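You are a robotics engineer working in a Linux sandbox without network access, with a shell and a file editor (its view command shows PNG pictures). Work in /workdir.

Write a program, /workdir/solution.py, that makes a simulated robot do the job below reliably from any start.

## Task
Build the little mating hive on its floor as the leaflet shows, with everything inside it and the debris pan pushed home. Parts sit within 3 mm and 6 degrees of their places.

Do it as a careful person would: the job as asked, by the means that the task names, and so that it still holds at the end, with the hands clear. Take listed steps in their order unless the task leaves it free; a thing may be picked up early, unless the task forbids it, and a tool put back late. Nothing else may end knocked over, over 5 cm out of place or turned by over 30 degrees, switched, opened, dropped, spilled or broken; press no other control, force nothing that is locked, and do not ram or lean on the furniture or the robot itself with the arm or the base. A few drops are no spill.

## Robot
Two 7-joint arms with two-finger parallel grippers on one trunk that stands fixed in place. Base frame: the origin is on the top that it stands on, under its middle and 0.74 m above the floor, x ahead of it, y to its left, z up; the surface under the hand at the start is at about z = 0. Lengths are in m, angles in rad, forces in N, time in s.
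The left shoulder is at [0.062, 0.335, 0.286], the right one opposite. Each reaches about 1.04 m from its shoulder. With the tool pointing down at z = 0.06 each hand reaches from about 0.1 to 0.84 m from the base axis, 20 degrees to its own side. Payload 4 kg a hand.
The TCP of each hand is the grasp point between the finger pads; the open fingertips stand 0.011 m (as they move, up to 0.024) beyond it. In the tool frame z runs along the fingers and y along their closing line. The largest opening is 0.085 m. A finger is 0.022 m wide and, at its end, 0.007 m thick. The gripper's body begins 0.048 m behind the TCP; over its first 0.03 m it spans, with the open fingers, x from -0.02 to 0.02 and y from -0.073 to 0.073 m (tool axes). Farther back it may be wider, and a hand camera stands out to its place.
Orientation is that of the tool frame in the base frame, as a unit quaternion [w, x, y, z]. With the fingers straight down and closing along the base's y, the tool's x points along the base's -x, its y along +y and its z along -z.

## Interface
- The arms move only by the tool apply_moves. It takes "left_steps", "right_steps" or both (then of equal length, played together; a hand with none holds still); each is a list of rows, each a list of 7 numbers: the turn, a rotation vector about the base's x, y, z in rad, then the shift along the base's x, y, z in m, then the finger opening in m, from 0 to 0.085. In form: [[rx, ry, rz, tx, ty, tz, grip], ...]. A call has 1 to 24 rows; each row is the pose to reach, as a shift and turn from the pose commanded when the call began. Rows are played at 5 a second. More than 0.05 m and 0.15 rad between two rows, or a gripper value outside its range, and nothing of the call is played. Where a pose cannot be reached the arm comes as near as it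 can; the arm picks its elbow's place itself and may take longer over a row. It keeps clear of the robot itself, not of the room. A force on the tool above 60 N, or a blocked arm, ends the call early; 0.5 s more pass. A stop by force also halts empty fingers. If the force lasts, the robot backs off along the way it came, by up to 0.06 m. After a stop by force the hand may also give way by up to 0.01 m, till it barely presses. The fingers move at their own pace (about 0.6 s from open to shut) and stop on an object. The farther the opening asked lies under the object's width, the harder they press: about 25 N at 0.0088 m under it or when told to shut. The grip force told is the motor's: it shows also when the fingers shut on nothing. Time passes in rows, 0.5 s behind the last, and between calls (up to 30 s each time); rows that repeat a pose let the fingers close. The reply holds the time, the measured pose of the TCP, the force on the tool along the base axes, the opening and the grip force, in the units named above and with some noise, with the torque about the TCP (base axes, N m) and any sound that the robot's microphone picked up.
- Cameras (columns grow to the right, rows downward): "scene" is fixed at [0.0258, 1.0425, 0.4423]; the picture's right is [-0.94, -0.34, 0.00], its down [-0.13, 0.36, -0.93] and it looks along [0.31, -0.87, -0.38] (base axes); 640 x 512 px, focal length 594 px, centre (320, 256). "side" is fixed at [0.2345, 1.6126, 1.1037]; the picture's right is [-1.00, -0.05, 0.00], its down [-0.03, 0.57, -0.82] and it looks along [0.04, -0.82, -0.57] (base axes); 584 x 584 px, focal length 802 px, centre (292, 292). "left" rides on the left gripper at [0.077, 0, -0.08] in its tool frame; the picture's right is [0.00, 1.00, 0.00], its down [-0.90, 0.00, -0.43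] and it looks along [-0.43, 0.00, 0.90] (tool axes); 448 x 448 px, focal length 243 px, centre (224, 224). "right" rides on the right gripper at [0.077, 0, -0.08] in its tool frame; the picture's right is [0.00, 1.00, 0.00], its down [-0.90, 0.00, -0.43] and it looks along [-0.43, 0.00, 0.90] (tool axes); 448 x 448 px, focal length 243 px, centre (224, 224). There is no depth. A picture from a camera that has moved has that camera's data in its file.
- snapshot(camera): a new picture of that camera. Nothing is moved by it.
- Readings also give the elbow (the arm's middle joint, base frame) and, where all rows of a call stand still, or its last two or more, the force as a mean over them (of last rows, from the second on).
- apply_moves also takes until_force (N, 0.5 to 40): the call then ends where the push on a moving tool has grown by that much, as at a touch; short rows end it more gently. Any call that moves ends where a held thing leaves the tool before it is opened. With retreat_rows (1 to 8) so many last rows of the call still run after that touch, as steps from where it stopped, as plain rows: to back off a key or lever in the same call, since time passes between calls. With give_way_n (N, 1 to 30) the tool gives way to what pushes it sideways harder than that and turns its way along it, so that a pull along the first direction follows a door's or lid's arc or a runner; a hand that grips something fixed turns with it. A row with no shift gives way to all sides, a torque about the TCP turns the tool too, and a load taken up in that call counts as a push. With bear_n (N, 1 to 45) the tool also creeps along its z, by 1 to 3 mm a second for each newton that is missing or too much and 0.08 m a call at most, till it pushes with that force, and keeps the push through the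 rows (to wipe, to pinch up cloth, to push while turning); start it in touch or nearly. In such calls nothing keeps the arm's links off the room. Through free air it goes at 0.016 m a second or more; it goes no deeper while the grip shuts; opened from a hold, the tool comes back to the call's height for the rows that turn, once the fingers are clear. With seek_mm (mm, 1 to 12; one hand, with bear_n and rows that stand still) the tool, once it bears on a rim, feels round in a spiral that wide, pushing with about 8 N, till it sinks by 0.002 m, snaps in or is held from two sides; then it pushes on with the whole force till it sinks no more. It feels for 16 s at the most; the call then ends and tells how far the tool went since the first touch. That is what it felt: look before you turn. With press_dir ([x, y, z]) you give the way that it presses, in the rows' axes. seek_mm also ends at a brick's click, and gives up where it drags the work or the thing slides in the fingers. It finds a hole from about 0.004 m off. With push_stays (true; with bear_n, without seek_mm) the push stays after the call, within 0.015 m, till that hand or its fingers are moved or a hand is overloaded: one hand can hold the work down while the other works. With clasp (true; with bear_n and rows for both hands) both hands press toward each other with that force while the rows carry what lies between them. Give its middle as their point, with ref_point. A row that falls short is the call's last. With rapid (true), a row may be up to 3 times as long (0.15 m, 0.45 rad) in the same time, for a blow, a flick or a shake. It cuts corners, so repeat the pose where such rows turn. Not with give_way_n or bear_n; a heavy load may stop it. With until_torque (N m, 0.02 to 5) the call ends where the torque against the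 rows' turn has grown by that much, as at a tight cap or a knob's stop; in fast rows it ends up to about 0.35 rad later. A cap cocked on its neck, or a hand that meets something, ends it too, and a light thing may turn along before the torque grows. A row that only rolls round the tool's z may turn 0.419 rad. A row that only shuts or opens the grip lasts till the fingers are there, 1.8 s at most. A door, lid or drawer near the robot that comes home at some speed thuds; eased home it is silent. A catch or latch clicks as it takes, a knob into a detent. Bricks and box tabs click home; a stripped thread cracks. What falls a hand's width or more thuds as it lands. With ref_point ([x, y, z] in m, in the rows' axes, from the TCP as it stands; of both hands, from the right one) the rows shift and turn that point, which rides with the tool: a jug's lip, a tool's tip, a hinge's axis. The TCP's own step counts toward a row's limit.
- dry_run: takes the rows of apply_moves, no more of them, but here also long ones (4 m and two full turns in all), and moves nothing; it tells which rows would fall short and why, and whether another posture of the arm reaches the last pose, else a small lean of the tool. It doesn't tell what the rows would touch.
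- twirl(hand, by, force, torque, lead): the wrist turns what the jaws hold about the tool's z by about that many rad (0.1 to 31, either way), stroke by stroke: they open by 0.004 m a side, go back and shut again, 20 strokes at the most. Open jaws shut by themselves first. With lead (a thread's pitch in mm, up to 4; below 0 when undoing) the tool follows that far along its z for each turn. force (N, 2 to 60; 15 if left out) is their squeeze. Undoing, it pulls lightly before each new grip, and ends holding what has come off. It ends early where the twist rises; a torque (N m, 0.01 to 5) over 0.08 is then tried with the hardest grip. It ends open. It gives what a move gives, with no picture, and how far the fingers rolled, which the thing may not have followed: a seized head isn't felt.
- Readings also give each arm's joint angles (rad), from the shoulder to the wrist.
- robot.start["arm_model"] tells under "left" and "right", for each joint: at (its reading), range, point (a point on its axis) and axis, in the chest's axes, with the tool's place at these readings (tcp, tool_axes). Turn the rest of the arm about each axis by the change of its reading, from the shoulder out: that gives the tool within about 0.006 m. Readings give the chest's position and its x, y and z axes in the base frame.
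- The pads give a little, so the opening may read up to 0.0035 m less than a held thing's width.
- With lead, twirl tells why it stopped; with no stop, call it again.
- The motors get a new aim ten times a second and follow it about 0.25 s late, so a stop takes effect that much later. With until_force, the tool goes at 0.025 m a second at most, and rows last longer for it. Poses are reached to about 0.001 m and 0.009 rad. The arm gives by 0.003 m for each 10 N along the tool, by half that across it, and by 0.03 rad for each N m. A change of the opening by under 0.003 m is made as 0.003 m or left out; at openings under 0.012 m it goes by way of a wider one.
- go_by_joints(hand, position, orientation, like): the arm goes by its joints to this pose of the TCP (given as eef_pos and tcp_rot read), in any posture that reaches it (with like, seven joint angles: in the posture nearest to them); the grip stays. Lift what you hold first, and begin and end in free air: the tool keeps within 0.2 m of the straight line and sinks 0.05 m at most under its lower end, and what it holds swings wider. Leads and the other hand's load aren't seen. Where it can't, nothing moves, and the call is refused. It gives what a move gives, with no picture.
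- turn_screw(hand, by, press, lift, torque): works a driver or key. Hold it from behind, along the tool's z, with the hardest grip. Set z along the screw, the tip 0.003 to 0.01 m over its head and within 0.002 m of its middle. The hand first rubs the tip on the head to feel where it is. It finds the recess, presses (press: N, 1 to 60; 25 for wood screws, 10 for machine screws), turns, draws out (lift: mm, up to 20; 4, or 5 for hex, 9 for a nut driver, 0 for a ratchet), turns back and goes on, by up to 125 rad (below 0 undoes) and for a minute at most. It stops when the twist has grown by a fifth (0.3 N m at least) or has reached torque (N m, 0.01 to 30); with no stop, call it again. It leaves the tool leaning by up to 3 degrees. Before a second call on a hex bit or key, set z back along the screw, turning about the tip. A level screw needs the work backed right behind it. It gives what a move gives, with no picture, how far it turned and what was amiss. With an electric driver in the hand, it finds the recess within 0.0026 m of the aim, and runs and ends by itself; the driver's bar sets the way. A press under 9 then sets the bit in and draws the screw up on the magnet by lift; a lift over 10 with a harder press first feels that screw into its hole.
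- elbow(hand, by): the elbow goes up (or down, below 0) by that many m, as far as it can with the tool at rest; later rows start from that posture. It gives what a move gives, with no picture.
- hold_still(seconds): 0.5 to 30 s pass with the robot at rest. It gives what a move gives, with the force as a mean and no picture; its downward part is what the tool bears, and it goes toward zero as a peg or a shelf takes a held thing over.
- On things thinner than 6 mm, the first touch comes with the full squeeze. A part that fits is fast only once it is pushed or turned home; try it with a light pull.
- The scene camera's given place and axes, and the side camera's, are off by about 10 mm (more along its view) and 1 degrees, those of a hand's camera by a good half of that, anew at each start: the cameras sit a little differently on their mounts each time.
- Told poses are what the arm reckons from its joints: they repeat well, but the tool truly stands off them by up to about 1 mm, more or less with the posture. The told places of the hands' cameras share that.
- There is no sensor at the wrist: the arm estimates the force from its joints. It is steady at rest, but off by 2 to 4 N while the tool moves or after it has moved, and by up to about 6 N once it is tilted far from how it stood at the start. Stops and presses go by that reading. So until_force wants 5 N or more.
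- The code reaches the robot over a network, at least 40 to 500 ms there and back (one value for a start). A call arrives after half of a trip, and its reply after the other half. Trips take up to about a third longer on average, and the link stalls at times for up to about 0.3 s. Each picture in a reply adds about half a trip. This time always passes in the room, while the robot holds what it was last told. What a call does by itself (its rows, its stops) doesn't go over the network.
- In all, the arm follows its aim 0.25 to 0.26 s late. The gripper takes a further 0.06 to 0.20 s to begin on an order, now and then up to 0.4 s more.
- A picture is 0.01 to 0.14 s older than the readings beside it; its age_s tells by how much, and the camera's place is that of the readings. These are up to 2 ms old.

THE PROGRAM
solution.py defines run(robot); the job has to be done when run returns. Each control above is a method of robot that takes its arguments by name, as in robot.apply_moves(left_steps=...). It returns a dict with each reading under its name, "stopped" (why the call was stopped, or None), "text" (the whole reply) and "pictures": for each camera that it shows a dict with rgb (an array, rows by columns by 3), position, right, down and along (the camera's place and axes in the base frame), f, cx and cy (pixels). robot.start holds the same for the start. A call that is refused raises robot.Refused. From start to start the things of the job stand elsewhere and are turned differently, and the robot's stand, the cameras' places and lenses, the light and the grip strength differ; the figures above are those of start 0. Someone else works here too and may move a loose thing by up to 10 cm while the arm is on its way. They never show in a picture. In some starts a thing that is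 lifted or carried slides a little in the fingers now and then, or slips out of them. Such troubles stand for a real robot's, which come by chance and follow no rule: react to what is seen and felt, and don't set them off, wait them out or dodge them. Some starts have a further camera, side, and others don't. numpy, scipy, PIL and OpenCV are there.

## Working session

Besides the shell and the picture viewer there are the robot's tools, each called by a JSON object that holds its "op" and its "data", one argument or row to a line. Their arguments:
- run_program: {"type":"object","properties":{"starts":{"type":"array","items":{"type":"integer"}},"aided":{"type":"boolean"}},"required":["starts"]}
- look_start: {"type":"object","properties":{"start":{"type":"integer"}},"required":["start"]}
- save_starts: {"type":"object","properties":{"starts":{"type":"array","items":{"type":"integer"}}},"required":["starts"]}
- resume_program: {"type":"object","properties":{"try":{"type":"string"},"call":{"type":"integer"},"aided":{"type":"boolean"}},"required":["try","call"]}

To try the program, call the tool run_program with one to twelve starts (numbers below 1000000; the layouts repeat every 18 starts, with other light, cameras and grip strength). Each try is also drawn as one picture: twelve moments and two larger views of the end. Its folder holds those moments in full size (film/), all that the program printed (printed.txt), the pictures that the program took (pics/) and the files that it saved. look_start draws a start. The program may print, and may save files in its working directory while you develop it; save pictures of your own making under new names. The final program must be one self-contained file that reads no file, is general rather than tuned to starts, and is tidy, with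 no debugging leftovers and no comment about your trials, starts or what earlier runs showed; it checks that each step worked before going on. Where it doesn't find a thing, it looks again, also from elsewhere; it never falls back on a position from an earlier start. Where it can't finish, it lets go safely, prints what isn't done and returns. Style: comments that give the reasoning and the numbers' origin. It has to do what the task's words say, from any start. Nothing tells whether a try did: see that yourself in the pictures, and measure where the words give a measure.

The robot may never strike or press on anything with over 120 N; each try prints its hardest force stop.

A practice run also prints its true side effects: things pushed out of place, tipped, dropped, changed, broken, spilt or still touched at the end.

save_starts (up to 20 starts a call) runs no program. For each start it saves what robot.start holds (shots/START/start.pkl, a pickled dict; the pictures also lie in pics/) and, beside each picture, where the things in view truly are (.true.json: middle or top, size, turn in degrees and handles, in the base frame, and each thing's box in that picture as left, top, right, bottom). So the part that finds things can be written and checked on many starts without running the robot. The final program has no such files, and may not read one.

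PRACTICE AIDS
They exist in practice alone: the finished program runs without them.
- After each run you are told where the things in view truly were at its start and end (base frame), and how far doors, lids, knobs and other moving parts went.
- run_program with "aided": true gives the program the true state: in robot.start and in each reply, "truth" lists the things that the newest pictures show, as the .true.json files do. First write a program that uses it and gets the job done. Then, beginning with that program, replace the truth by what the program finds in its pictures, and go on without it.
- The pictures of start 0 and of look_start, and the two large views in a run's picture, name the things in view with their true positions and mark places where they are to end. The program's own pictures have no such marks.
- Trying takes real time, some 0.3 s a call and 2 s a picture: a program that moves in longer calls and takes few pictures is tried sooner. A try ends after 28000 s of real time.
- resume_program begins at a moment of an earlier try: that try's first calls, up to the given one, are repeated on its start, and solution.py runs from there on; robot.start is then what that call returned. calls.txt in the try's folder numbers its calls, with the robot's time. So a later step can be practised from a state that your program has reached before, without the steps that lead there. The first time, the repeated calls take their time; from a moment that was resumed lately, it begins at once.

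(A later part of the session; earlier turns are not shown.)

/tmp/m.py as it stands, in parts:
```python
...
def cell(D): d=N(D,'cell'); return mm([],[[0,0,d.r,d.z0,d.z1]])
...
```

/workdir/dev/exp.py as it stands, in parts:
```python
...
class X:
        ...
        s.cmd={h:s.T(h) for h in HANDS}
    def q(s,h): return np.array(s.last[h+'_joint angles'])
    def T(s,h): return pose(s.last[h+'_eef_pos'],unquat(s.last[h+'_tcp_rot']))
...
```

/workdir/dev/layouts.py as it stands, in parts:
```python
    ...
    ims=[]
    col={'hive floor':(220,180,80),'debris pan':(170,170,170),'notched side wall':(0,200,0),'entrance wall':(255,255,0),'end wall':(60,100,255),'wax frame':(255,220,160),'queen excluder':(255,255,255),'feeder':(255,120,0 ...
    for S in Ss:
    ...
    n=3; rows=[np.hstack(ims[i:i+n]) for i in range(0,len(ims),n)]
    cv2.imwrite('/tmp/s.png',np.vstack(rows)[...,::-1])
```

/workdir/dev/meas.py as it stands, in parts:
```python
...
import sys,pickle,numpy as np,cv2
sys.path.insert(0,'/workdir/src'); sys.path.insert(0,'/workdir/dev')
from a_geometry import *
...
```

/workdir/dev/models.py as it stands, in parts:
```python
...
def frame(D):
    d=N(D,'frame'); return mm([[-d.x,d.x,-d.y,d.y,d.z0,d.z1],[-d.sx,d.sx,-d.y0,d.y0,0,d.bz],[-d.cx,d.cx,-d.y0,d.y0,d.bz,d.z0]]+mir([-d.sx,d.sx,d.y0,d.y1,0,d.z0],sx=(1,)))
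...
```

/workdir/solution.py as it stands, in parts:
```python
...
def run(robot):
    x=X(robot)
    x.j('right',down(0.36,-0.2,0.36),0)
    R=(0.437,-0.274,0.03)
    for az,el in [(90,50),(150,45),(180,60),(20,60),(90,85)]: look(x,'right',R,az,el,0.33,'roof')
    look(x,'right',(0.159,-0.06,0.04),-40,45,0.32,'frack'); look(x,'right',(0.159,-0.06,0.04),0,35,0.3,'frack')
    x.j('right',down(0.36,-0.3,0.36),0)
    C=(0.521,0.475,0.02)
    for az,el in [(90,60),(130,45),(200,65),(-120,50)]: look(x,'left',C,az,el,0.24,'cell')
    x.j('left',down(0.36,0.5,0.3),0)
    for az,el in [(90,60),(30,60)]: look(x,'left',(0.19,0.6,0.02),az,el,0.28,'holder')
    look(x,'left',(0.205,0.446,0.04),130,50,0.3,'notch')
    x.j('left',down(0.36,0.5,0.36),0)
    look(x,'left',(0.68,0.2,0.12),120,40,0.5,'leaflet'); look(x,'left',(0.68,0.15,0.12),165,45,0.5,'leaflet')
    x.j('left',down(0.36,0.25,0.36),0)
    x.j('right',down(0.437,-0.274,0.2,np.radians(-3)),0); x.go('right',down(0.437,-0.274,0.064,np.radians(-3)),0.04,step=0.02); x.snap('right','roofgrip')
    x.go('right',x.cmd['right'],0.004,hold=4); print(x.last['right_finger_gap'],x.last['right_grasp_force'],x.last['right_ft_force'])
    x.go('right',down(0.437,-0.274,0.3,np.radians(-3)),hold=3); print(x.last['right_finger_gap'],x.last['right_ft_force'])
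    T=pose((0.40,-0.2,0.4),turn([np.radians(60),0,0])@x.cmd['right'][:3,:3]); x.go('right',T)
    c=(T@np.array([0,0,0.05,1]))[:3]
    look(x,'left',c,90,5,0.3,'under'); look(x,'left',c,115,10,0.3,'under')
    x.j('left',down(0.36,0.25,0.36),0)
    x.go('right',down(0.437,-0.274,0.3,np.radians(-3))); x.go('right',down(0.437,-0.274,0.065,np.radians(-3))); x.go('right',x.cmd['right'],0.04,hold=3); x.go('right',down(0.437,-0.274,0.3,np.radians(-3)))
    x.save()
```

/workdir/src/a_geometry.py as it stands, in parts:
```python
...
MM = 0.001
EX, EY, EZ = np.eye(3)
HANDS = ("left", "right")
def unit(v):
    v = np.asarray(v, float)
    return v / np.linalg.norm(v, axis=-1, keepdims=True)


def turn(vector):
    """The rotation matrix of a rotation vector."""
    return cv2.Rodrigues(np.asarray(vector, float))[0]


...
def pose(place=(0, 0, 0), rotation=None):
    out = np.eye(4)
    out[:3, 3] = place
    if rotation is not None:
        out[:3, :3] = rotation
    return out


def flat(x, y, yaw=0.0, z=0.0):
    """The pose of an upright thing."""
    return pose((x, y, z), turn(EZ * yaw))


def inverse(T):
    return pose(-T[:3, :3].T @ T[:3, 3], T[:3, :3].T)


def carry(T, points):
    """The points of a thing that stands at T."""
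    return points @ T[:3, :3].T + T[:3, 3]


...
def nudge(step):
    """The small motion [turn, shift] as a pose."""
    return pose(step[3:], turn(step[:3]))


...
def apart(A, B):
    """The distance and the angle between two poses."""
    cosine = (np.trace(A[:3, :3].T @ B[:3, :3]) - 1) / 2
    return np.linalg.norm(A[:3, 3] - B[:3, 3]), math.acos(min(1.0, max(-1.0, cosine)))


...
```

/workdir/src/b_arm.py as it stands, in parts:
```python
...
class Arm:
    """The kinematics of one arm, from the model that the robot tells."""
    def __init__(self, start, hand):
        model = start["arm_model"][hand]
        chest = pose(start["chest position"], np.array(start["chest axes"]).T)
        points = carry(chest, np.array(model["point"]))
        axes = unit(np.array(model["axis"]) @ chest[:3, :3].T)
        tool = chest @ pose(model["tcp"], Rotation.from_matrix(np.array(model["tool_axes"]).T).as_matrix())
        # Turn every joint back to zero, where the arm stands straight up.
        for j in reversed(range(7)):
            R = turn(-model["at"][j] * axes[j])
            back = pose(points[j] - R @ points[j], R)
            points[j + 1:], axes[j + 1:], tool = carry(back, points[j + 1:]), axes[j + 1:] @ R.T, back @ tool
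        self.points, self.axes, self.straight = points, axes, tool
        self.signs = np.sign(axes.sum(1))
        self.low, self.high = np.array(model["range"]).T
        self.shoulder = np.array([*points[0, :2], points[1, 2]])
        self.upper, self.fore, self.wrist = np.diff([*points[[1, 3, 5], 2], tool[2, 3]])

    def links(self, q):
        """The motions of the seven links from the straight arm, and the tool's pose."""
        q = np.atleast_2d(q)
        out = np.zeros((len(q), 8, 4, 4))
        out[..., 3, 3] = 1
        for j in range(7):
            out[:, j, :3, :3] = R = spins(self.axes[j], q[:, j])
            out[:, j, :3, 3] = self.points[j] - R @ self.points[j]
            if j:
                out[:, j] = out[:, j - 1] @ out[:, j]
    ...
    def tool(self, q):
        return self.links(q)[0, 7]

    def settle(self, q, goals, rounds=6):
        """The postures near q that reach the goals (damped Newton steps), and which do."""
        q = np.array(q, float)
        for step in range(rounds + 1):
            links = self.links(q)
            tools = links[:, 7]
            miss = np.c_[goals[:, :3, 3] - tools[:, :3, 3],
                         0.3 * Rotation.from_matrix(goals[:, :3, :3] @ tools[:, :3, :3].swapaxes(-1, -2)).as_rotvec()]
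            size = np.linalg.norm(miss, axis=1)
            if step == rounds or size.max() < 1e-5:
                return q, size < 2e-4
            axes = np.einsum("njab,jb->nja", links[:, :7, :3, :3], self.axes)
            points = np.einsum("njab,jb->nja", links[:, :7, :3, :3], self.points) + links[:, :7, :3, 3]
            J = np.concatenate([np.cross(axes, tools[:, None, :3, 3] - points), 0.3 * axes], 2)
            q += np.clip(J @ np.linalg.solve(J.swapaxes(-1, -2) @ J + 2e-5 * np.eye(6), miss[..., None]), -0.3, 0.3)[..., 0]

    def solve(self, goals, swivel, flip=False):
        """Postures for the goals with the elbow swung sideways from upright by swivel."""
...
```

```bash
cd /workdir && cat > src/c_shapes.py <<'E'

# ----------------------------------------------------------------------------
# Shapes.  Every thing is a few coloured boxes and upright rods, written down
# in millimetres as measured in close pictures; the origin is under its middle.
# ----------------------------------------------------------------------------
WOOD, GREEN, BLUE, YELLOW, RED, ORANGE, CREAM, GREY, BROWN, PAPER, PLAIN = range(11)


def box(x, y, z, colour):
    """A box.  A single number for x or y means from minus to plus that much."""
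    spans = [(-s, s) if np.isscalar(s) else sorted(s) for s in (x, y, z)]
    return [[*np.transpose(spans).ravel(), colour, 0]]


def rod(x, y, radius, z, colour):
    return [[x - radius, y - radius, z[0], x + radius, y + radius, z[1], colour, 1]]


def mirrored(solids, *axes):
    """The solids with their mirror images along each of the axes."""
    for axis in axes:
        images = np.array(solids, float)
        images[:, [axis, axis + 3]] = -images[:, [axis + 3, axis]]
        solids = solids + images.tolist()
    return solids


def ring(x, y, radius, z):
    """The outline of a hole."""
    return [(x + radius * math.cos(a), y + radius * math.sin(a), z) for a in np.linspace(0, 2 * np.pi, 17)]


def steps(length, spacing):
    """Evenly spread shares of a length, at most this far apart."""
    count = max(1, math.ceil(length / spacing))
    return (np.arange(count) + 0.5) / count


class Shape:
    """Solids, with points on their edges (to fit) and on their skin (to recognise)."""

    def __init__(self, solids, marks=(), spacing=2.5 * MM):
        solids = np.array(solids, float)
        self.low, self.high = solids[:, :3] * MM, solids[:, 3:6] * MM
        self.colours, self.round = solids[:, 6].astype(int), solids[:, 7] > 0
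        self.middles, self.halves = (self.low + self.high) / 2, (self.high - self.low) / 2
        self.least, self.most = self.low.min(0), self.high.max(0)
        self.middle, self.half = (self.least + self.most) / 2, (self.most - self.least) / 2
        self.radius = np.linalg.norm(self.half)
        edges = [self.rims(i, spacing) if self.round[i] else self.ridges(i, spacing) for i in range(len(solids))]
        for line in marks:
            for a, b in itertools.pairwise(np.array(line) * MM):
                edges.append([[*(a + s * (b - a)), *unit(b - a)] for s in steps(np.linalg.norm(b - a), spacing)])
        self.edges = np.vstack([np.reshape(rows, (-1, 6)) for rows in edges])
        skin = np.vstack([self.faces(i, self.radius / 16) for i in range(len(solids))])
        self.skin = skin[self.distance(skin[:, :3] + 0.1 * MM * skin[:, 3:6]) > 0]

    def ridges(self, i, spacing):
        """Point and direction along a box's edges, but not where they lie flush with a neighbour."""
        found = [np.zeros((0, 6))]
        for axis in np.flatnonzero(self.halves[i] > 1.6 * MM):
            along, across, upward = np.roll(np.eye(3), -axis, 0)
            sides = [a * across + b * upward for a, b in itertools.product((-1, 1), repeat=2)]
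            shares = 2 * steps(2 * self.halves[i, axis], spacing)[:, None] - 1
            for side in sides:
                points = self.middles[i] + self.halves[i] * (side + shares * along)
                filled = sum(self.distance(points + 0.1 * MM * probe) == 0 for probe in sides)
                found.append(np.c_[points, np.tile(along, (len(points), 1))][filled % 2 == 1])
        return np.vstack(found)

    def rims(self, i, spacing):
        radius = self.halves[i, 0]
        around = 2 * np.pi * steps(2 * np.pi * radius, spacing / 2)
        return [[*(self.middles[i, :2] + radius * np.array([c, s])), z, -s, c, 0]
                for z in (self.low[i, 2], self.high[i, 2]) for c, s in zip(np.cos(around), np.sin(around))]

    def faces(self, i, spacing):
        """Point, normal and colour on the faces of a solid."""
        found = []
        for axis, sign in itertools.product(range(3), (-1, 1)):
            shares = [[sign] if k == axis else 2 * steps(2 * self.halves[i, k], spacing) - 1 for k in range(3)]
            points = np.array(list(itertools.product(*shares)))
            normals = np.tile(sign * np.eye(3)[axis], (len(points), 1))
            if self.round[i]:
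                # Squeeze the square onto the circle.
                points[:, :2] *= np.sqrt(1 - points[:, 1::-1] ** 2 / 2)
                normals = normals if axis == 2 else points * [1, 1, 0]
            if np.prod(np.delete(self.halves[i], axis)) > spacing ** 2 / 8:
                found.append(np.c_[self.middles[i] + self.halves[i] * points, normals, np.full(len(points), self.colours[i])])
        return np.vstack(found + [np.zeros((0, 7))])

    def outlines(self, eye):
        """The edges, with the lines where the rods turn away from this eye."""
        found = [self.edges]
        for middle, half in zip(self.middles[self.round], self.halves[self.round]):
            away = np.linalg.norm((eye - middle)[:2])
            if away > 1.5 * half[0]:
                angles = math.atan2(*(eye - middle)[1::-1]) + np.array([-1, 1]) * math.acos(half[0] / away)
                found.append([[*(middle + half * [math.cos(a), math.sin(a), 2 * s - 1]), 0, 0, 1]
                              for a in angles for s in steps(2 * half[2], 1.5 * MM)])
        return np.vstack(found)

    def distance(self, points):
        """How far the points lie outside; zero within."""
        corner = self.halves[:, 0] * self.round
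        x, y, z = (np.maximum(abs(points[:, k, None] - self.middles[:, k]) - self.halves[:, k] + (k < 2) * corner, 0)
                   for k in range(3))
        return np.sqrt((np.maximum(np.sqrt(x * x + y * y) - corner, 0) ** 2 + z * z).min(1))

    def hits(self, eye, rays):
        """At what multiple of each ray from the eye the shape begins (inf for a miss)."""
        out = np.full(len(rays), np.inf)
        pace = 1 / np.where(abs(rays) < 1e-9, 1e-9, rays)
        ends = (self.least - eye) * pace, (self.most - eye) * pace
        near = np.flatnonzero(np.minimum(*ends).max(1).clip(0) < np.maximum(*ends).min(1))
        # The solids are taken a hair smaller, so that none hides its own edges.
        ends = [[(limit[:, k] - eye[k]) * pace[near, k, None] for limit in (self.low + 1e-4, self.high - 1e-4)] for k in range(3)]
        enter = np.maximum.reduce([np.minimum(*pair) for pair in ends])
        leave = np.minimum.reduce([np.maximum(*pair) for pair in ends])
        for i in np.flatnonzero(self.round):
            offset, level = (eye - self.middles[i])[:2], rays[near, :2]
            a, b = (level ** 2).sum(1) + 1e-12, level @ offset
            root = np.sqrt(np.maximum(b * b - a * (offset @ offset - (self.halves[i, 0] - 2e-4) ** 2), 0))
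            enter[:, i], leave[:, i] = np.maximum(enter[:, i], (-b - root) / a), np.minimum(leave[:, i], (root - b) / a)
        out[near] = np.where((enter < leave) & (leave > 0), enter, np.inf).min(1)
        return out


def tray(x, y, height, wall, colour):
    return (box(x, y, (0, wall), colour) + mirrored(box((x - wall, x), y, (wall, height), colour), 0)
            + mirrored(box(x - wall, (y - wall, y), (wall, height), colour), 1))


# The floor: x runs from the entrance to the feeder end, the pan's slot opens toward -y.
DECK, EAVES = 26, 126
POST = (box((89, 107), (49, 67), (DECK, EAVES), WOOD)
        + box((82, 89), (49, 53.4), (DECK, EAVES), WOOD) + box((82, 89), (62.6, 67), (DECK, EAVES), WOOD)
        + box((89, 93.4), (42, 49), (DECK, EAVES), WOOD) + box((102.6, 107), (42, 49), (DECK, EAVES), WOOD))
FLOOR = Shape(
    box(107, 67, (0, 2), WOOD) + mirrored(box((71, 107), 67, (2, 18), WOOD), 0) + box(71, (53, 67), (2, 18), WOOD)
    + box(107, 67, (18, DECK), WOOD) + mirrored(POST, 0, 1)
    + rod(98, 58, 3, (EAVES, 134), PLAIN) + rod(-98, -58, 3, (EAVES, 134), PLAIN)
    + box((-140, -107), 41.5, (18, DECK), WOOD) + box((-78, 22), 40, (DECK, DECK + 0.3), PLAIN)
    + box((31, 35), 40, (DECK, 30), WOOD) + box((82, 86), 35, (DECK, 30), WOOD)
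    + mirrored(box((40, 76), (46, 50), (DECK, 30), WOOD), 1)
    + box((-122, -118), 32, (DECK, 30), WOOD) + mirrored(box((-118, -104), (27.5, 32), (DECK, 30), WOOD), 1))
PAN = Shape(tray(69.5, 54.5, 11, 1, GREY) + box(12, (-82, -54.5), (0, 3), GREY) + rod(0, -73, 8, (3, 28), RED))
FEEDER = Shape(tray(22.5, 45, 80, 2.5, ORANGE))
CANDY = Shape(box(16, 36, (0, 34), CREAM))
END_WALL = Shape(box(48.5, 4, (0, 100), BLUE))
ENTRANCE_WALL = Shape(box(48.5, 4, (12, 100), YELLOW) + mirrored(box((18, 48.5), 4, (0, 12), YELLOW), 0))
TEETH = (-88.5, -76.2), (-56, -43.3), (-23, -10.2), (10, 19.7), (28.1, 88.5)
SIDE_WALL = Shape(sum((box(tooth, 4, (90, 100), GREEN) for tooth in TEETH), box(88.5, 4, (0, 90), GREEN)))
EXCLUDER = Shape(box(3, 62, (90, 98), GREY) + box(2, 47, (0, 90), PLAIN))
BLOCK = Shape(box(6, 25, (0, 24), RED))
FRAME = Shape(box(9, 62, (77, 85), WOOD) + mirrored(box(6, (40, 46), (0, 77), WOOD), 1)
              + box(6, 40, (0, 5.5), WOOD) + box(1, 40, (5.5, 77), PLAIN))
CROWN = Shape(box(107, 67, (0, 6), WOOD) + box(7, 50, (6, 22), WOOD) + mirrored(box((75, 89), 50, (6, 22), WOOD), 0),
              [ring(-49.6, 0, 7, 6), ring(98, 58, 4, 6), ring(-98, -58, 4, 6)])
CELL = Shape(rod(0, 0, 11, (31, 43), RED) + rod(0, 0, 6, (21, 31), RED) + rod(0, 0, 4.8, (0, 21), YELLOW))
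ROOF = Shape(box(114.5, 74.5, (0, 35), PLAIN) + box(114.5, 74.5, (35, 37), GREY) + box(30, 7, (37, 57), BROWN))

# What is on the table besides the parts: two racks with pegs, and a stand for the cell.
WALL_RACK = Shape(sum((mirrored(box((22, 38), (y + 5.3, y + 11), (8, 30), BROWN), 0, 1) for y in (-66, -22, 22, 66)),
                      box(94, 85, (0, 8), BROWN)))
FRAME_RACK = Shape(box(94, 61.5, (0, 8), BROWN))
CELL_STAND = Shape(rod(0, 0, 19, (0, 4), BROWN) + rod(0, 0, 14, (4, 34), BROWN), [ring(0, 0, 7, 34)])
# The leaflet is a sheet that leans back by 30 degrees from its lower edge.
LEAFLET = Shape(box((0, 298), 207.5, (-1, 0), PAPER), spacing=8 * MM)
LEAN = pose((0, 0, 8 * MM), turn(-EY * math.radians(59.7)))


class Thing:
    """A shape at a pose, on the table or carried along by another thing or a hand."""

    def __init__(self, name, shape, at, on=None):
        self.name, self.shape, self.at, self.on = name, shape, at, on

    @property
    def T(self):
        return self.at if self.on is None else self.on.T @ self.at

    @T.setter
    def T(self, value):
        self.at = value if self.on is None else inverse(self.on.T) @ value

    def fix_to(self, carrier):
        """From now on the thing goes with the carrier (None: stays where it is)."""
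        here, self.on = self.T, carrier
        self.T = here

    def middle(self):
        return carry(self.T, self.shape.middle)


# ----------------------------------------------------------------------------
# The robot's body as balls (x, y, z, radius), measured in pictures of it.
# ----------------------------------------------------------------------------
def chain(start, end, radius):
    """Balls along a line, close enough to make a smooth rod."""
    count = math.ceil(math.dist(start, end) / (0.8 * radius)) + 1
    return np.c_[np.linspace(start, end, count), np.full(count, radius)]


def fingertip(gap):
    """How far the tips stand beyond the TCP: the fingers swing on links of 57 mm."""
    return math.sqrt((57 * MM) ** 2 - (gap / 2 - 5 * MM) ** 2) - 32 * MM


def finger_balls(gap):
    """Both fingers, in the tool frame: tip, pad, knuckle and the links behind."""
    y, z = gap / 2 / MM, fingertip(gap) / MM
    finger = [(x, y + 3.5, z - 3.5, 3.5) for x in (-8, -2.7, 2.7, 8)]
    finger += [(x, y + 6.3, z - back, 6.3) for x in (-5.5, 5.5) for back in (12, 21, 30)]
    finger += [(x, y + 7, z - 53, 7) for x in (-13, 13)]
    finger += [(0, y + 15, z - 44, 14), (0, y / 2 + 36, z / 2 - 58, 15), (0, 47 + y / 8, -62 - 0.66 * y, 16)]
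    return np.vstack([finger, np.array(finger) * [1, -1, 1, 1]]) * MM


# The palm and the gripper's body, the camera on its bracket, and the box opposite.
HAND_BALLS = MM * np.vstack([
    chain((0, -22, -70), (0, 22, -70), 21), [(0, 0, -108, 41), (0, 0, -135, 41), (-44, 0, -95, 20), (-44, 0, -112, 20)],
    [(81, 0, -100, 22), (55, 0, -115, 18)], chain((52, -30, -157), (52, 30, -157), 22)])
# The camera pole stands between the arms and leans back.
POLE_BALLS = MM * np.vstack([chain((0, 0, 10), (0, 0, 55), 52), chain((-30, 0, 75), (-110, 0, 75), 38),
                             chain((-80, 0, 90), (-380, 0, 900), 28)])
E
cat > src/d_vision.py <<'E'

# ----------------------------------------------------------------------------
# Pictures.  Only the hands' cameras are used: they come close, and their
# poses are known from the joints.
# ----------------------------------------------------------------------------
# The camera in the tool frame, as the robot's description gives it.
MOUNT = pose((0.0767, 0, -0.0803), turn(EY * -0.4445) @ turn(EZ * np.pi / 2))
# Within one picture the told camera pose is good to about 2 mrad and 0.6 mm; the
# mount as a whole may be off by 10 mrad and 6 mm.
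VIEW_SCATTER = np.repeat([0.002, 0.6 * MM], 3)
MOUNT_SCATTER = np.repeat([0.010, 6 * MM], 3)


class Camera:
    """What is learnt about one camera: the error of its mount, and the table's tint in it."""

    def __init__(self):
        self.error = np.zeros(6)
        self.doubt = 8 * MM
        self.tint = None


def look_up(image, pixels, smooth=False):
    """The image's values at an array of pixel places; zero outside."""
    pixels = np.asarray(pixels, np.float32)
    if pixels.size == 0:
        return np.zeros(pixels.shape[:-1] + image.shape[2:], image.dtype)
    how = cv2.INTER_CUBIC if smooth else cv2.INTER_LINEAR
    rows = pixels.reshape(-1, pixels.shape[-2], 2)
    # OpenCV takes maps of less than 32768 rows.
    values = [cv2.remap(image, rows[i:i + 30000], None, how) for i in range(0, len(rows), 30000)]
    return np.concatenate(values).reshape(pixels.shape[:-1] + image.shape[2:])


class View:
    """One picture with its camera's pose, and how far away the robot's own body is in each pixel."""

    def __init__(self, picture, camera, balls):
        self.camera, self.slip = camera, np.zeros(6)
        axes = np.array([picture["right"], picture["down"], picture["along"]]).T
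        self.told = pose(picture["position"], Rotation.from_matrix(axes).as_matrix())
        # The told centre counts from the corner of the first pixel, not from its middle.
        self.f, self.centre = picture["f"], np.array([picture["cx"], picture["cy"]]) - 0.5
        self.rgb = picture["rgb"]
        soft = cv2.GaussianBlur(self.rgb.astype(np.float32), (0, 0), 0.6)
        self.slopes = cv2.Scharr(soft, -1, 1, 0) / 32, cv2.Scharr(soft, -1, 0, 1) / 32
        # A step counts as an edge from 3 % of the brightness, over the grain of 1.5 levels.
        self.faint = 0.03 * cv2.GaussianBlur(soft.mean(2), (0, 0), 1.5) + 1.5
        logs = np.log(soft + 3)
        self.chroma = np.dstack([logs[..., 0] - logs[..., 1], logs[..., 2] - logs[..., 1]])
        self.balls, self.maps = balls, {}
        self.mask_robot()

    @property
    def T(self):
        return self.told @ nudge(self.camera.error + self.slip)

    def mask_robot(self):
        self.robot = np.full(self.faint.shape, 9, np.float32)
        centres = carry(inverse(self.T), self.balls[:, :3])
        around = np.linspace(0, 2 * np.pi, 16, endpoint=False)[:, None]
        for i in np.argsort(-centres[:, 2]):
            centre, radius = centres[i], self.balls[i, 3] + self.camera.doubt
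            if centre[2] > 0.5 * radius and centre @ centre > (1.3 * radius) ** 2:
                right = unit(np.cross(EY, centre))
                rim = centre + 1.05 * radius * (np.cos(around) * right + np.sin(around) * np.cross(unit(centre), right))
                outline = self.pixels(rim).clip(-5000, 5000).round().astype(np.int32)
                cv2.fillConvexPoly(self.robot, outline, centre[2] - self.balls[i, 3] / 2)

    def pixels(self, points):
        """Where points given in the camera's own axes lie in the picture."""
        return points[..., :2] / np.maximum(points[..., 2:], 1e-3) * self.f + self.centre

    def open_to(self, points):
        """Which points (camera axes) are in the picture and not behind the robot."""
        pixels = self.pixels(points)
        inside = (abs(pixels - self.centre) < self.centre - 4).all(-1) & (points[..., 2] > 0.03)
        column, row = np.moveaxis(np.where(inside[..., None], pixels + 0.5, 0).astype(int), -1, 0)
        return inside & (self.robot[row, column] > points[..., 2])

    def visible(self, points, scene):
        """Which points (camera axes) nothing hides."""
        clear = self.open_to(points)
        for thing in scene:
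            if clear.any():
                local = inverse(thing.T) @ self.T
                clear[clear] = thing.shape.hits(local[:3, 3], points[clear] @ local[:3, :3].T) > 0.9995
        return clear

    def edges_of(self, thing, scene):
        """The points and directions of the thing's edges that show, in its own frame."""
        to_camera = inverse(self.T) @ thing.T
        edges = thing.shape.outlines(inverse(to_camera)[:3, 3])
        # Points closer together than two pixels tell nothing new.
        pixel = np.linalg.norm(carry(to_camera, thing.shape.middle)) / self.f
        edges = edges[::max(1, int(2 * pixel / (2.5 * MM)))]
        return edges[self.visible(carry(to_camera, edges[:, :3]), scene)]

    def normals(self, points, directions):
        """Across the pictured edge at each point (camera axes), and whether it has a length there."""
        along = directions[..., :2] - points[..., :2] * directions[..., 2:] / np.maximum(points[..., 2:], 1e-3)
        length = np.sqrt(along[..., 0] ** 2 + along[..., 1] ** 2) + 1e-9
        return along[..., ::-1] * [-1, 1] / length[..., None], length > 0.25

    def nearest_edges(self, pixels, normals, reach):
        """How far along each normal the picture has an edge, and how distinct it is (0 to 1)."""
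        offsets = np.arange(-reach - 0.5, reach + 0.6, 0.5)
        line = pixels[:, None] + normals[:, None] * offsets[:, None]
        x, y = (look_up(slope, line, True) for slope in self.slopes)
        a, b = normals[:, None, :1], normals[:, None, 1:]
        across, along = np.sqrt(((x * a + y * b) ** 2).mean(2)), np.sqrt(((y * a - x * b) ** 2).mean(2))
        strength = ((across - 1.5 * along) / look_up(self.faint, line))[:, 1:-1].clip(0, 4)
        peaks = (across[:, 1:-1] >= across[:, :-2]) & (across[:, 1:-1] > across[:, 2:]) & (strength > 0.7)
        rows = np.arange(len(pixels))
        best = (peaks * np.sqrt(strength) * np.exp(-1.4 * (offsets[1:-1] / reach) ** 2)).argmax(1)
        before, at, after = (across[rows, best + k] for k in range(3))
        exact = offsets[best + 1] + 0.25 * (before - after) / np.minimum(before - 2 * at + after, -1e-6)
        found = peaks[rows, best]
        return exact * found, strength[rows, best] / 4 * found


# ----------------------------------------------------------------------------
# Fitting poses to the edges in pictures.
# ----------------------------------------------------------------------------
def standing(shift, angle):
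    """How far a thing that rests on something level may be off: about and along the base's axes."""
    return np.array([0.002, 0.002, angle, shift, shift, 0.3 * MM])


def fit(views, scene, free, reaches=(4, 3, 2, 1.5, 1.5), mounts=False):
    """Move things till their edges lie on those in the views (Gauss-Newton, robustly weighted).

    free maps each thing to how far it may be off: turns and shifts in the axes of what
    carries it, about its middle.  What rides on a free thing goes with it and helps to
    find it.  Each view's pose may give a little, and with mounts each camera's too.
    Returns the remaining uncertainty (a covariance) of each thing.
    """
    cameras = list({id(view.camera): view.camera for view in views}.values()) if mounts else []
    unknowns = [*free, *views, *cameras]
    place = {id(unknown): 6 * i + np.arange(6) for i, unknown in enumerate(unknowns)}
    prior = np.concatenate([*free.values(), *[VIEW_SCATTER] * len(views), *[MOUNT_SCATTER] * len(cameras)]) ** -2.0
    state = np.concatenate([np.zeros(6 * len(free)), *[v.slip for v in views], *[c.error for c in cameras]])
    movers = {thing: [m for m in (thing, thing.on) if m in free] for thing in scene}
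    pairs = [(view, thing) for view in views for thing in scene if movers[thing]]
    for step, reach in enumerate(reaches):
        if step % 3 == 0:
            showing = [view.edges_of(thing, scene) for view, thing in pairs]
        pivots = {m: pose(m.middle(), None if m.on is None else m.on.T[:3, :3]) for m in free}
        H, g = np.diag(prior), -prior * state
        for (view, thing), edges in zip(pairs, showing):
            if len(edges) < 4:
                continue
            from_base = inverse(view.T)
            points = carry(from_base @ thing.T, edges[:, :3])
            normals, usable = view.normals(points, edges[:, 3:] @ (from_base @ thing.T)[:3, :3].T)
            offsets, weights = view.nearest_edges(view.pixels(points), normals, reach)
            # Neighbouring points err alike, so each counts as if it were good to a pixel only.
            weights = weights * usable / (1 + (offsets / (0.3 * reach)) ** 2)
            pull = np.c_[normals, -(normals * points[:, :2]).sum(1) / points[:, 2]] * view.f / points[:, 2:]
            blocks = {id(u): -np.c_[np.cross(points, pull), pull] for u in (view, view.camera) if id(u) in place}
            for mover in movers[thing]:
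                pivot = from_base @ pivots[mover]
                blocks[id(mover)] = np.c_[np.cross(points - pivot[:3, 3], pull) @ pivot[:3, :3], pull @ pivot[:3, :3]]
            J, index = np.hstack(list(blocks.values())), np.concatenate([place[key] for key in blocks])
            H[np.ix_(index, index)] += (J.T * weights) @ J
            g[index] += (J.T * weights) @ offsets
        change = np.linalg.solve(H, g)
        state += change
        # What rides is moved first, while its carrier still stands where the pivots were taken.
        for mover in sorted(free, key=lambda m: m.on not in free):
            mover.T = pivots[mover] @ nudge(change[place[id(mover)]]) @ inverse(pivots[mover]) @ mover.T
        for view in views:
            view.slip = state[place[id(view)]].copy()
        for camera in cameras:
            camera.error = state[place[id(camera)]].copy()
    spread = np.linalg.inv(H)
    return {m: spread[np.ix_(place[id(m)], place[id(m)])] for m in free}
E
cat > dev/off.py <<'E'
"""offline helpers on top of the src modules"""
import sys,glob,pickle,time,os
os.environ['OMP_NUM_THREADS']='1'
for f in sorted(glob.glob('/workdir/src/*.py')): exec(compile(open(f).read(),f,'exec'))
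sys.path.insert(0,'/workdir/dev')
from layouts import things as true_things
np.set_printoptions(precision=4,suppress=True,linewidth=200)
SH={'hive floor':(FLOOR,(16.5,0)),'debris pan':(PAN,(0,13.5)),'notched side wall':(SIDE_WALL,(0,0)),'entrance wall':(ENTRANCE_WALL,(0,0)),'end wall':(END_WALL,(0,0)),'wax frame':(FRAME,(0,0)),'queen excluder':(EXCLUDER,(0,0)),'feeder':(FEEDER,(0,0)),'bee candy':(CANDY,(0,0)),'crown board':(CROWN,(0,0)),'queen cell':(CELL,(0,0)),'entrance block':(BLOCK,(0,0)),'hive roof':(ROOF,(0,0))}
def from_truth(ts):
    out=[]
    for t in ts:
        sh,o=SH[t['name']]; z=t['foot_top_z'][0]
        out.append(Thing(t['name'],sh,flat(*t['centre'][:2],np.radians(t['yaw']),z)@pose((o[0]*MM,o[1]*MM,0))))
    return out
def overlay(v,scene,sc=2,box=None,mask=True,only=None):
    im=cv2.resize(v.rgb,None,fx=sc,fy=sc,interpolation=cv2.INTER_CUBIC); im=(255*(im/255.)**0.75).astype(np.uint8)
    if mask:
        m=cv2.resize((v.robot<9).astype(np.uint8),None,fx=sc,fy=sc,interpolation=cv2.INTER_NEAREST)
        im[(m-cv2.erode(m,np.ones((3,3))))>0]=(255,0,255)
    for t in (only or scene):
        e=v.edges_of(t,scene); p=v.pixels(carry(inverse(v.T)@t.T,e[:,:3]))
        for q in p: cv2.circle(im,tuple(int(round(x)) for x in (q+.5)*sc-.5),0 if sc<3 else 1,(0,255,255),-1)
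    if box: im=im[box[1]*sc:box[3]*sc,box[0]*sc:box[2]*sc]
    return im
def save(ims,cols=2,name='/tmp/s.png'):
    h=max(i.shape[0] for i in ims); w=max(i.shape[1] for i in ims); rows=(len(ims)+cols-1)//cols
    W=np.zeros((rows*(h+4),cols*(w+4),3),np.uint8)
    for k,i in enumerate(ims): y,x=(k//cols)*(h+4),(k%cols)*(w+4); W[y:y+i.shape[0],x:x+i.shape[1]]=i
    cv2.imwrite(name,W[...,::-1])
def old_views(path,layout,cams=None):
    st=pickle.load(open(f'/workdir/shots/{layout}/start.pkl','rb')); arms={h:Arm(st,h) for h in HANDS}
    cams=cams or {h:Camera() for h in HANDS}; out=[]
    for l in pickle.load(open(path,'rb')):
        balls=np.vstack([POLE_BALLS]+[arms[h].balls(np.array(l['last'][h+'_joint angles']),l['last'][h+'_finger_gap'])[0] for h in HANDS])
        v=View(l['pic'],cams[l['hand']],balls); v.tag=l['tag']; v.hand=l['hand']; v.truth=l.get('truth'); v.tool=pose(*l['pose']); out.append(v)
    return out,cams
E
python3 - <<'E'
import re
p='/workdir/src/b_arm.py'; s=open(p).read()
s=s.replace('''        self.upper, self.fore, self.wrist = np.diff([*points[[1, 3, 5], 2], tool[2, 3]])
''','''        self.upper, self.fore, self.wrist = np.diff([*points[[1, 3, 5], 2], tool[2, 3]])
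        # Column, upper arm, forearm and wrist, each with the link that carries it; the
        # joints between them are thicker.  The flange lies 0.15 m behind the TCP.
        shoulder, elbow, wrist = (np.array([points[j - 1, 0], points[j - 1, 1] / 2 + points[j + 1, 1] / 2, points[j, 2]]) for j in (1, 3, 5))
        limbs = [(0, chain([*points[0, :2], 0.02], shoulder, 0.050)), (0, chain(shoulder, shoulder, 0.062)),
                 (1, chain(shoulder, elbow, 0.051)[1:-1]), (2, chain(elbow, elbow, 0.062)),
                 (3, chain(elbow, wrist, 0.047)[1:-1]), (4, chain(wrist, wrist, 0.052)),
                 (5, chain(wrist, carry(tool, -0.16 * EZ), 0.042)[1:])]
        self.limbs = np.vstack([balls for _, balls in limbs])
        self.carriers = np.concatenate([[link] * len(balls) for link, balls in limbs])
''')
s=s.replace('''    def settle(self''','''    def balls(self, q, gap, load=np.zeros((0, 4))):
        """For each posture the balls of the arm, then of the hand, then of its load."""
        links = self.links(q)
        hand = np.vstack([HAND_BALLS, finger_balls(gap), load])
        limbs = np.einsum("nbij,bj->nbi", links[:, self.carriers, :3], np.c_[self.limbs[:, :3], np.ones(len(self.limbs))])
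        centres = np.concatenate([limbs, hand[:, :3] @ links[:, 7, :3, :3].swapaxes(1, 2) + links[:, 7, None, :3, 3]], 1)
        return np.dstack([centres, np.tile(np.r_[self.limbs[:, 3], hand[:, 3]], (len(links), 1))])

    def settle(self''')
open(p,'w').write(s)
E
cat > /tmp/t1.py <<'E'
exec(open('/workdir/dev/off.py').read())
M2=pose((0.0767,0,-0.0803),turn([0,0.0018,0])@Rotation.from_matrix(np.array([[0,1,0],[-0.9021,0,-0.4316],[-0.4316,0,0.9021]]).T).as_matrix())
print(apart(MOUNT,M2))
for n in 'FLOOR PAN FEEDER CANDY SIDE_WALL FRAME CROWN CELL ROOF BLOCK LEAFLET'.split(): s=globals()[n]; print(n,len(s.edges),len(s.skin),end='; ')
t=time.time(); V,cams=old_views('/workdir/runs/009_start18/log.pkl',0); print(time.time()-t)
sc=from_truth(true_things(0))
fit(V,sc,{x:standing(2*MM,0.02) for x in sc},(8,6,5,4,3,2,1.5,1.5),True); print(time.time()-t)
print([c.error*1000 for c in cams.values()]); print(np.array([v.slip for v in V])*1000)
for c in cams.values(): c.doubt=2*MM
for v in V: v.mask_robot()
save([overlay(v,sc) for v in V[1:3]+V[5:7]])
E
python3 /tmp/t1.py
```

```text
(np.float64(0.0), 4.932967690886641e-05)
FLOOR 5058 2387; PAN 976 1434; FEEDER 660 3262; CANDY 224 1662; SIDE_WALL 616 1132; FRAME 920 1343; CROWN 1272 1312; CELL 224 1388; ROOF 824 1566; BLOCK 140 1414; LEAFLET 360 1078; 0.16166400909423828/workdir/src/d_vision.py:112: RuntimeWarning: divide by zero encountered in divide
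  strength = ((across - 1.5 * along) / look_up(self.faint, line))[:, 1:-1].clip(0, 4)
/workdir/src/d_vision.py:112: RuntimeWarning: invalid value encountered in divide
  strength = ((across - 1.5 * along) / look_up(self.faint, line))[:, 1:-1].clip(0, 4)
Traceback (most recent call last):
  File "/tmp/t1.py", line 7, in <module>
    fit(V,sc,{x:standing(2*MM,0.02) for x in sc},(8,6,5,4,3,2,1.5,1.5),True); print(time.time()-t)
    ~~~^^^^^^^^^^^^^^^^^^^^^^^^^^^^^^^^^^^^^^^^^^^^^^^^^^^^^^^^^^^^^^^^^^^^^
  File "/workdir/src/d_vision.py", line 147, in fit
    showing = [view.edges_of(thing, scene) for view, thing in pairs]
               ~~~~~~~~~~~~~^^^^^^^^^^^^^^
  File "/workdir/src/d_vision.py", line 96, in edges_of
    edges = edges[::max(1, int(2 * pixel / (2.5 * MM)))]
                           ~~~^^^^^^^^^^^^^^^^^^^^^^^^
ValueError: cannot convert float NaN to integer
```

```bash
cd /workdir && sed -i 's|((across - 1.5 \* along) / look_up(self.faint, line))|((across - 1.5 * along) / look_up(self.faint, line).clip(1.5))|' src/d_vision.py && python3 /tmp/t1.py
```

```text
(np.float64(0.0), 4.932967690886641e-05)
FLOOR 5058 2387; PAN 976 1434; FEEDER 660 3262; CANDY 224 1662; SIDE_WALL 616 1132; FRAME 920 1343; CROWN 1272 1312; CELL 224 1388; ROOF 824 1566; BLOCK 140 1414; LEAFLET 360 1078; 0.20510625839233398
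2.2863497734069824
[array([-8.0367,  5.4639, -5.39  , -2.1428,  1.5416,  1.9649]), array([-4.0891, -0.7143, -6.9113,  2.4846, -4.8632,  0.896 ])]
[[ 2.1858 -2.7527  5.0322  1.6899  0.6212 -1.4947]
 [-1.4253  1.1183 -1.9167 -0.589  -0.3501  0.7141]
 [-1.2701  0.029  -1.9404 -0.1984 -0.5542  0.0529]
 [ 0.1881  1.824  -1.3907 -0.924   0.2985  0.7474]
 [-0.0706  0.5235  0.6784 -0.0095  0.0411  0.0878]
 [ 1.3046  0.5991 -0.265  -0.1551  0.3577  0.2831]
 [-0.3351 -0.7521 -0.7966  0.2151  0.0211 -0.261 ]
 [-1.0625 -0.399   0.1067 -0.0256 -0.4685 -0.101 ]]
```

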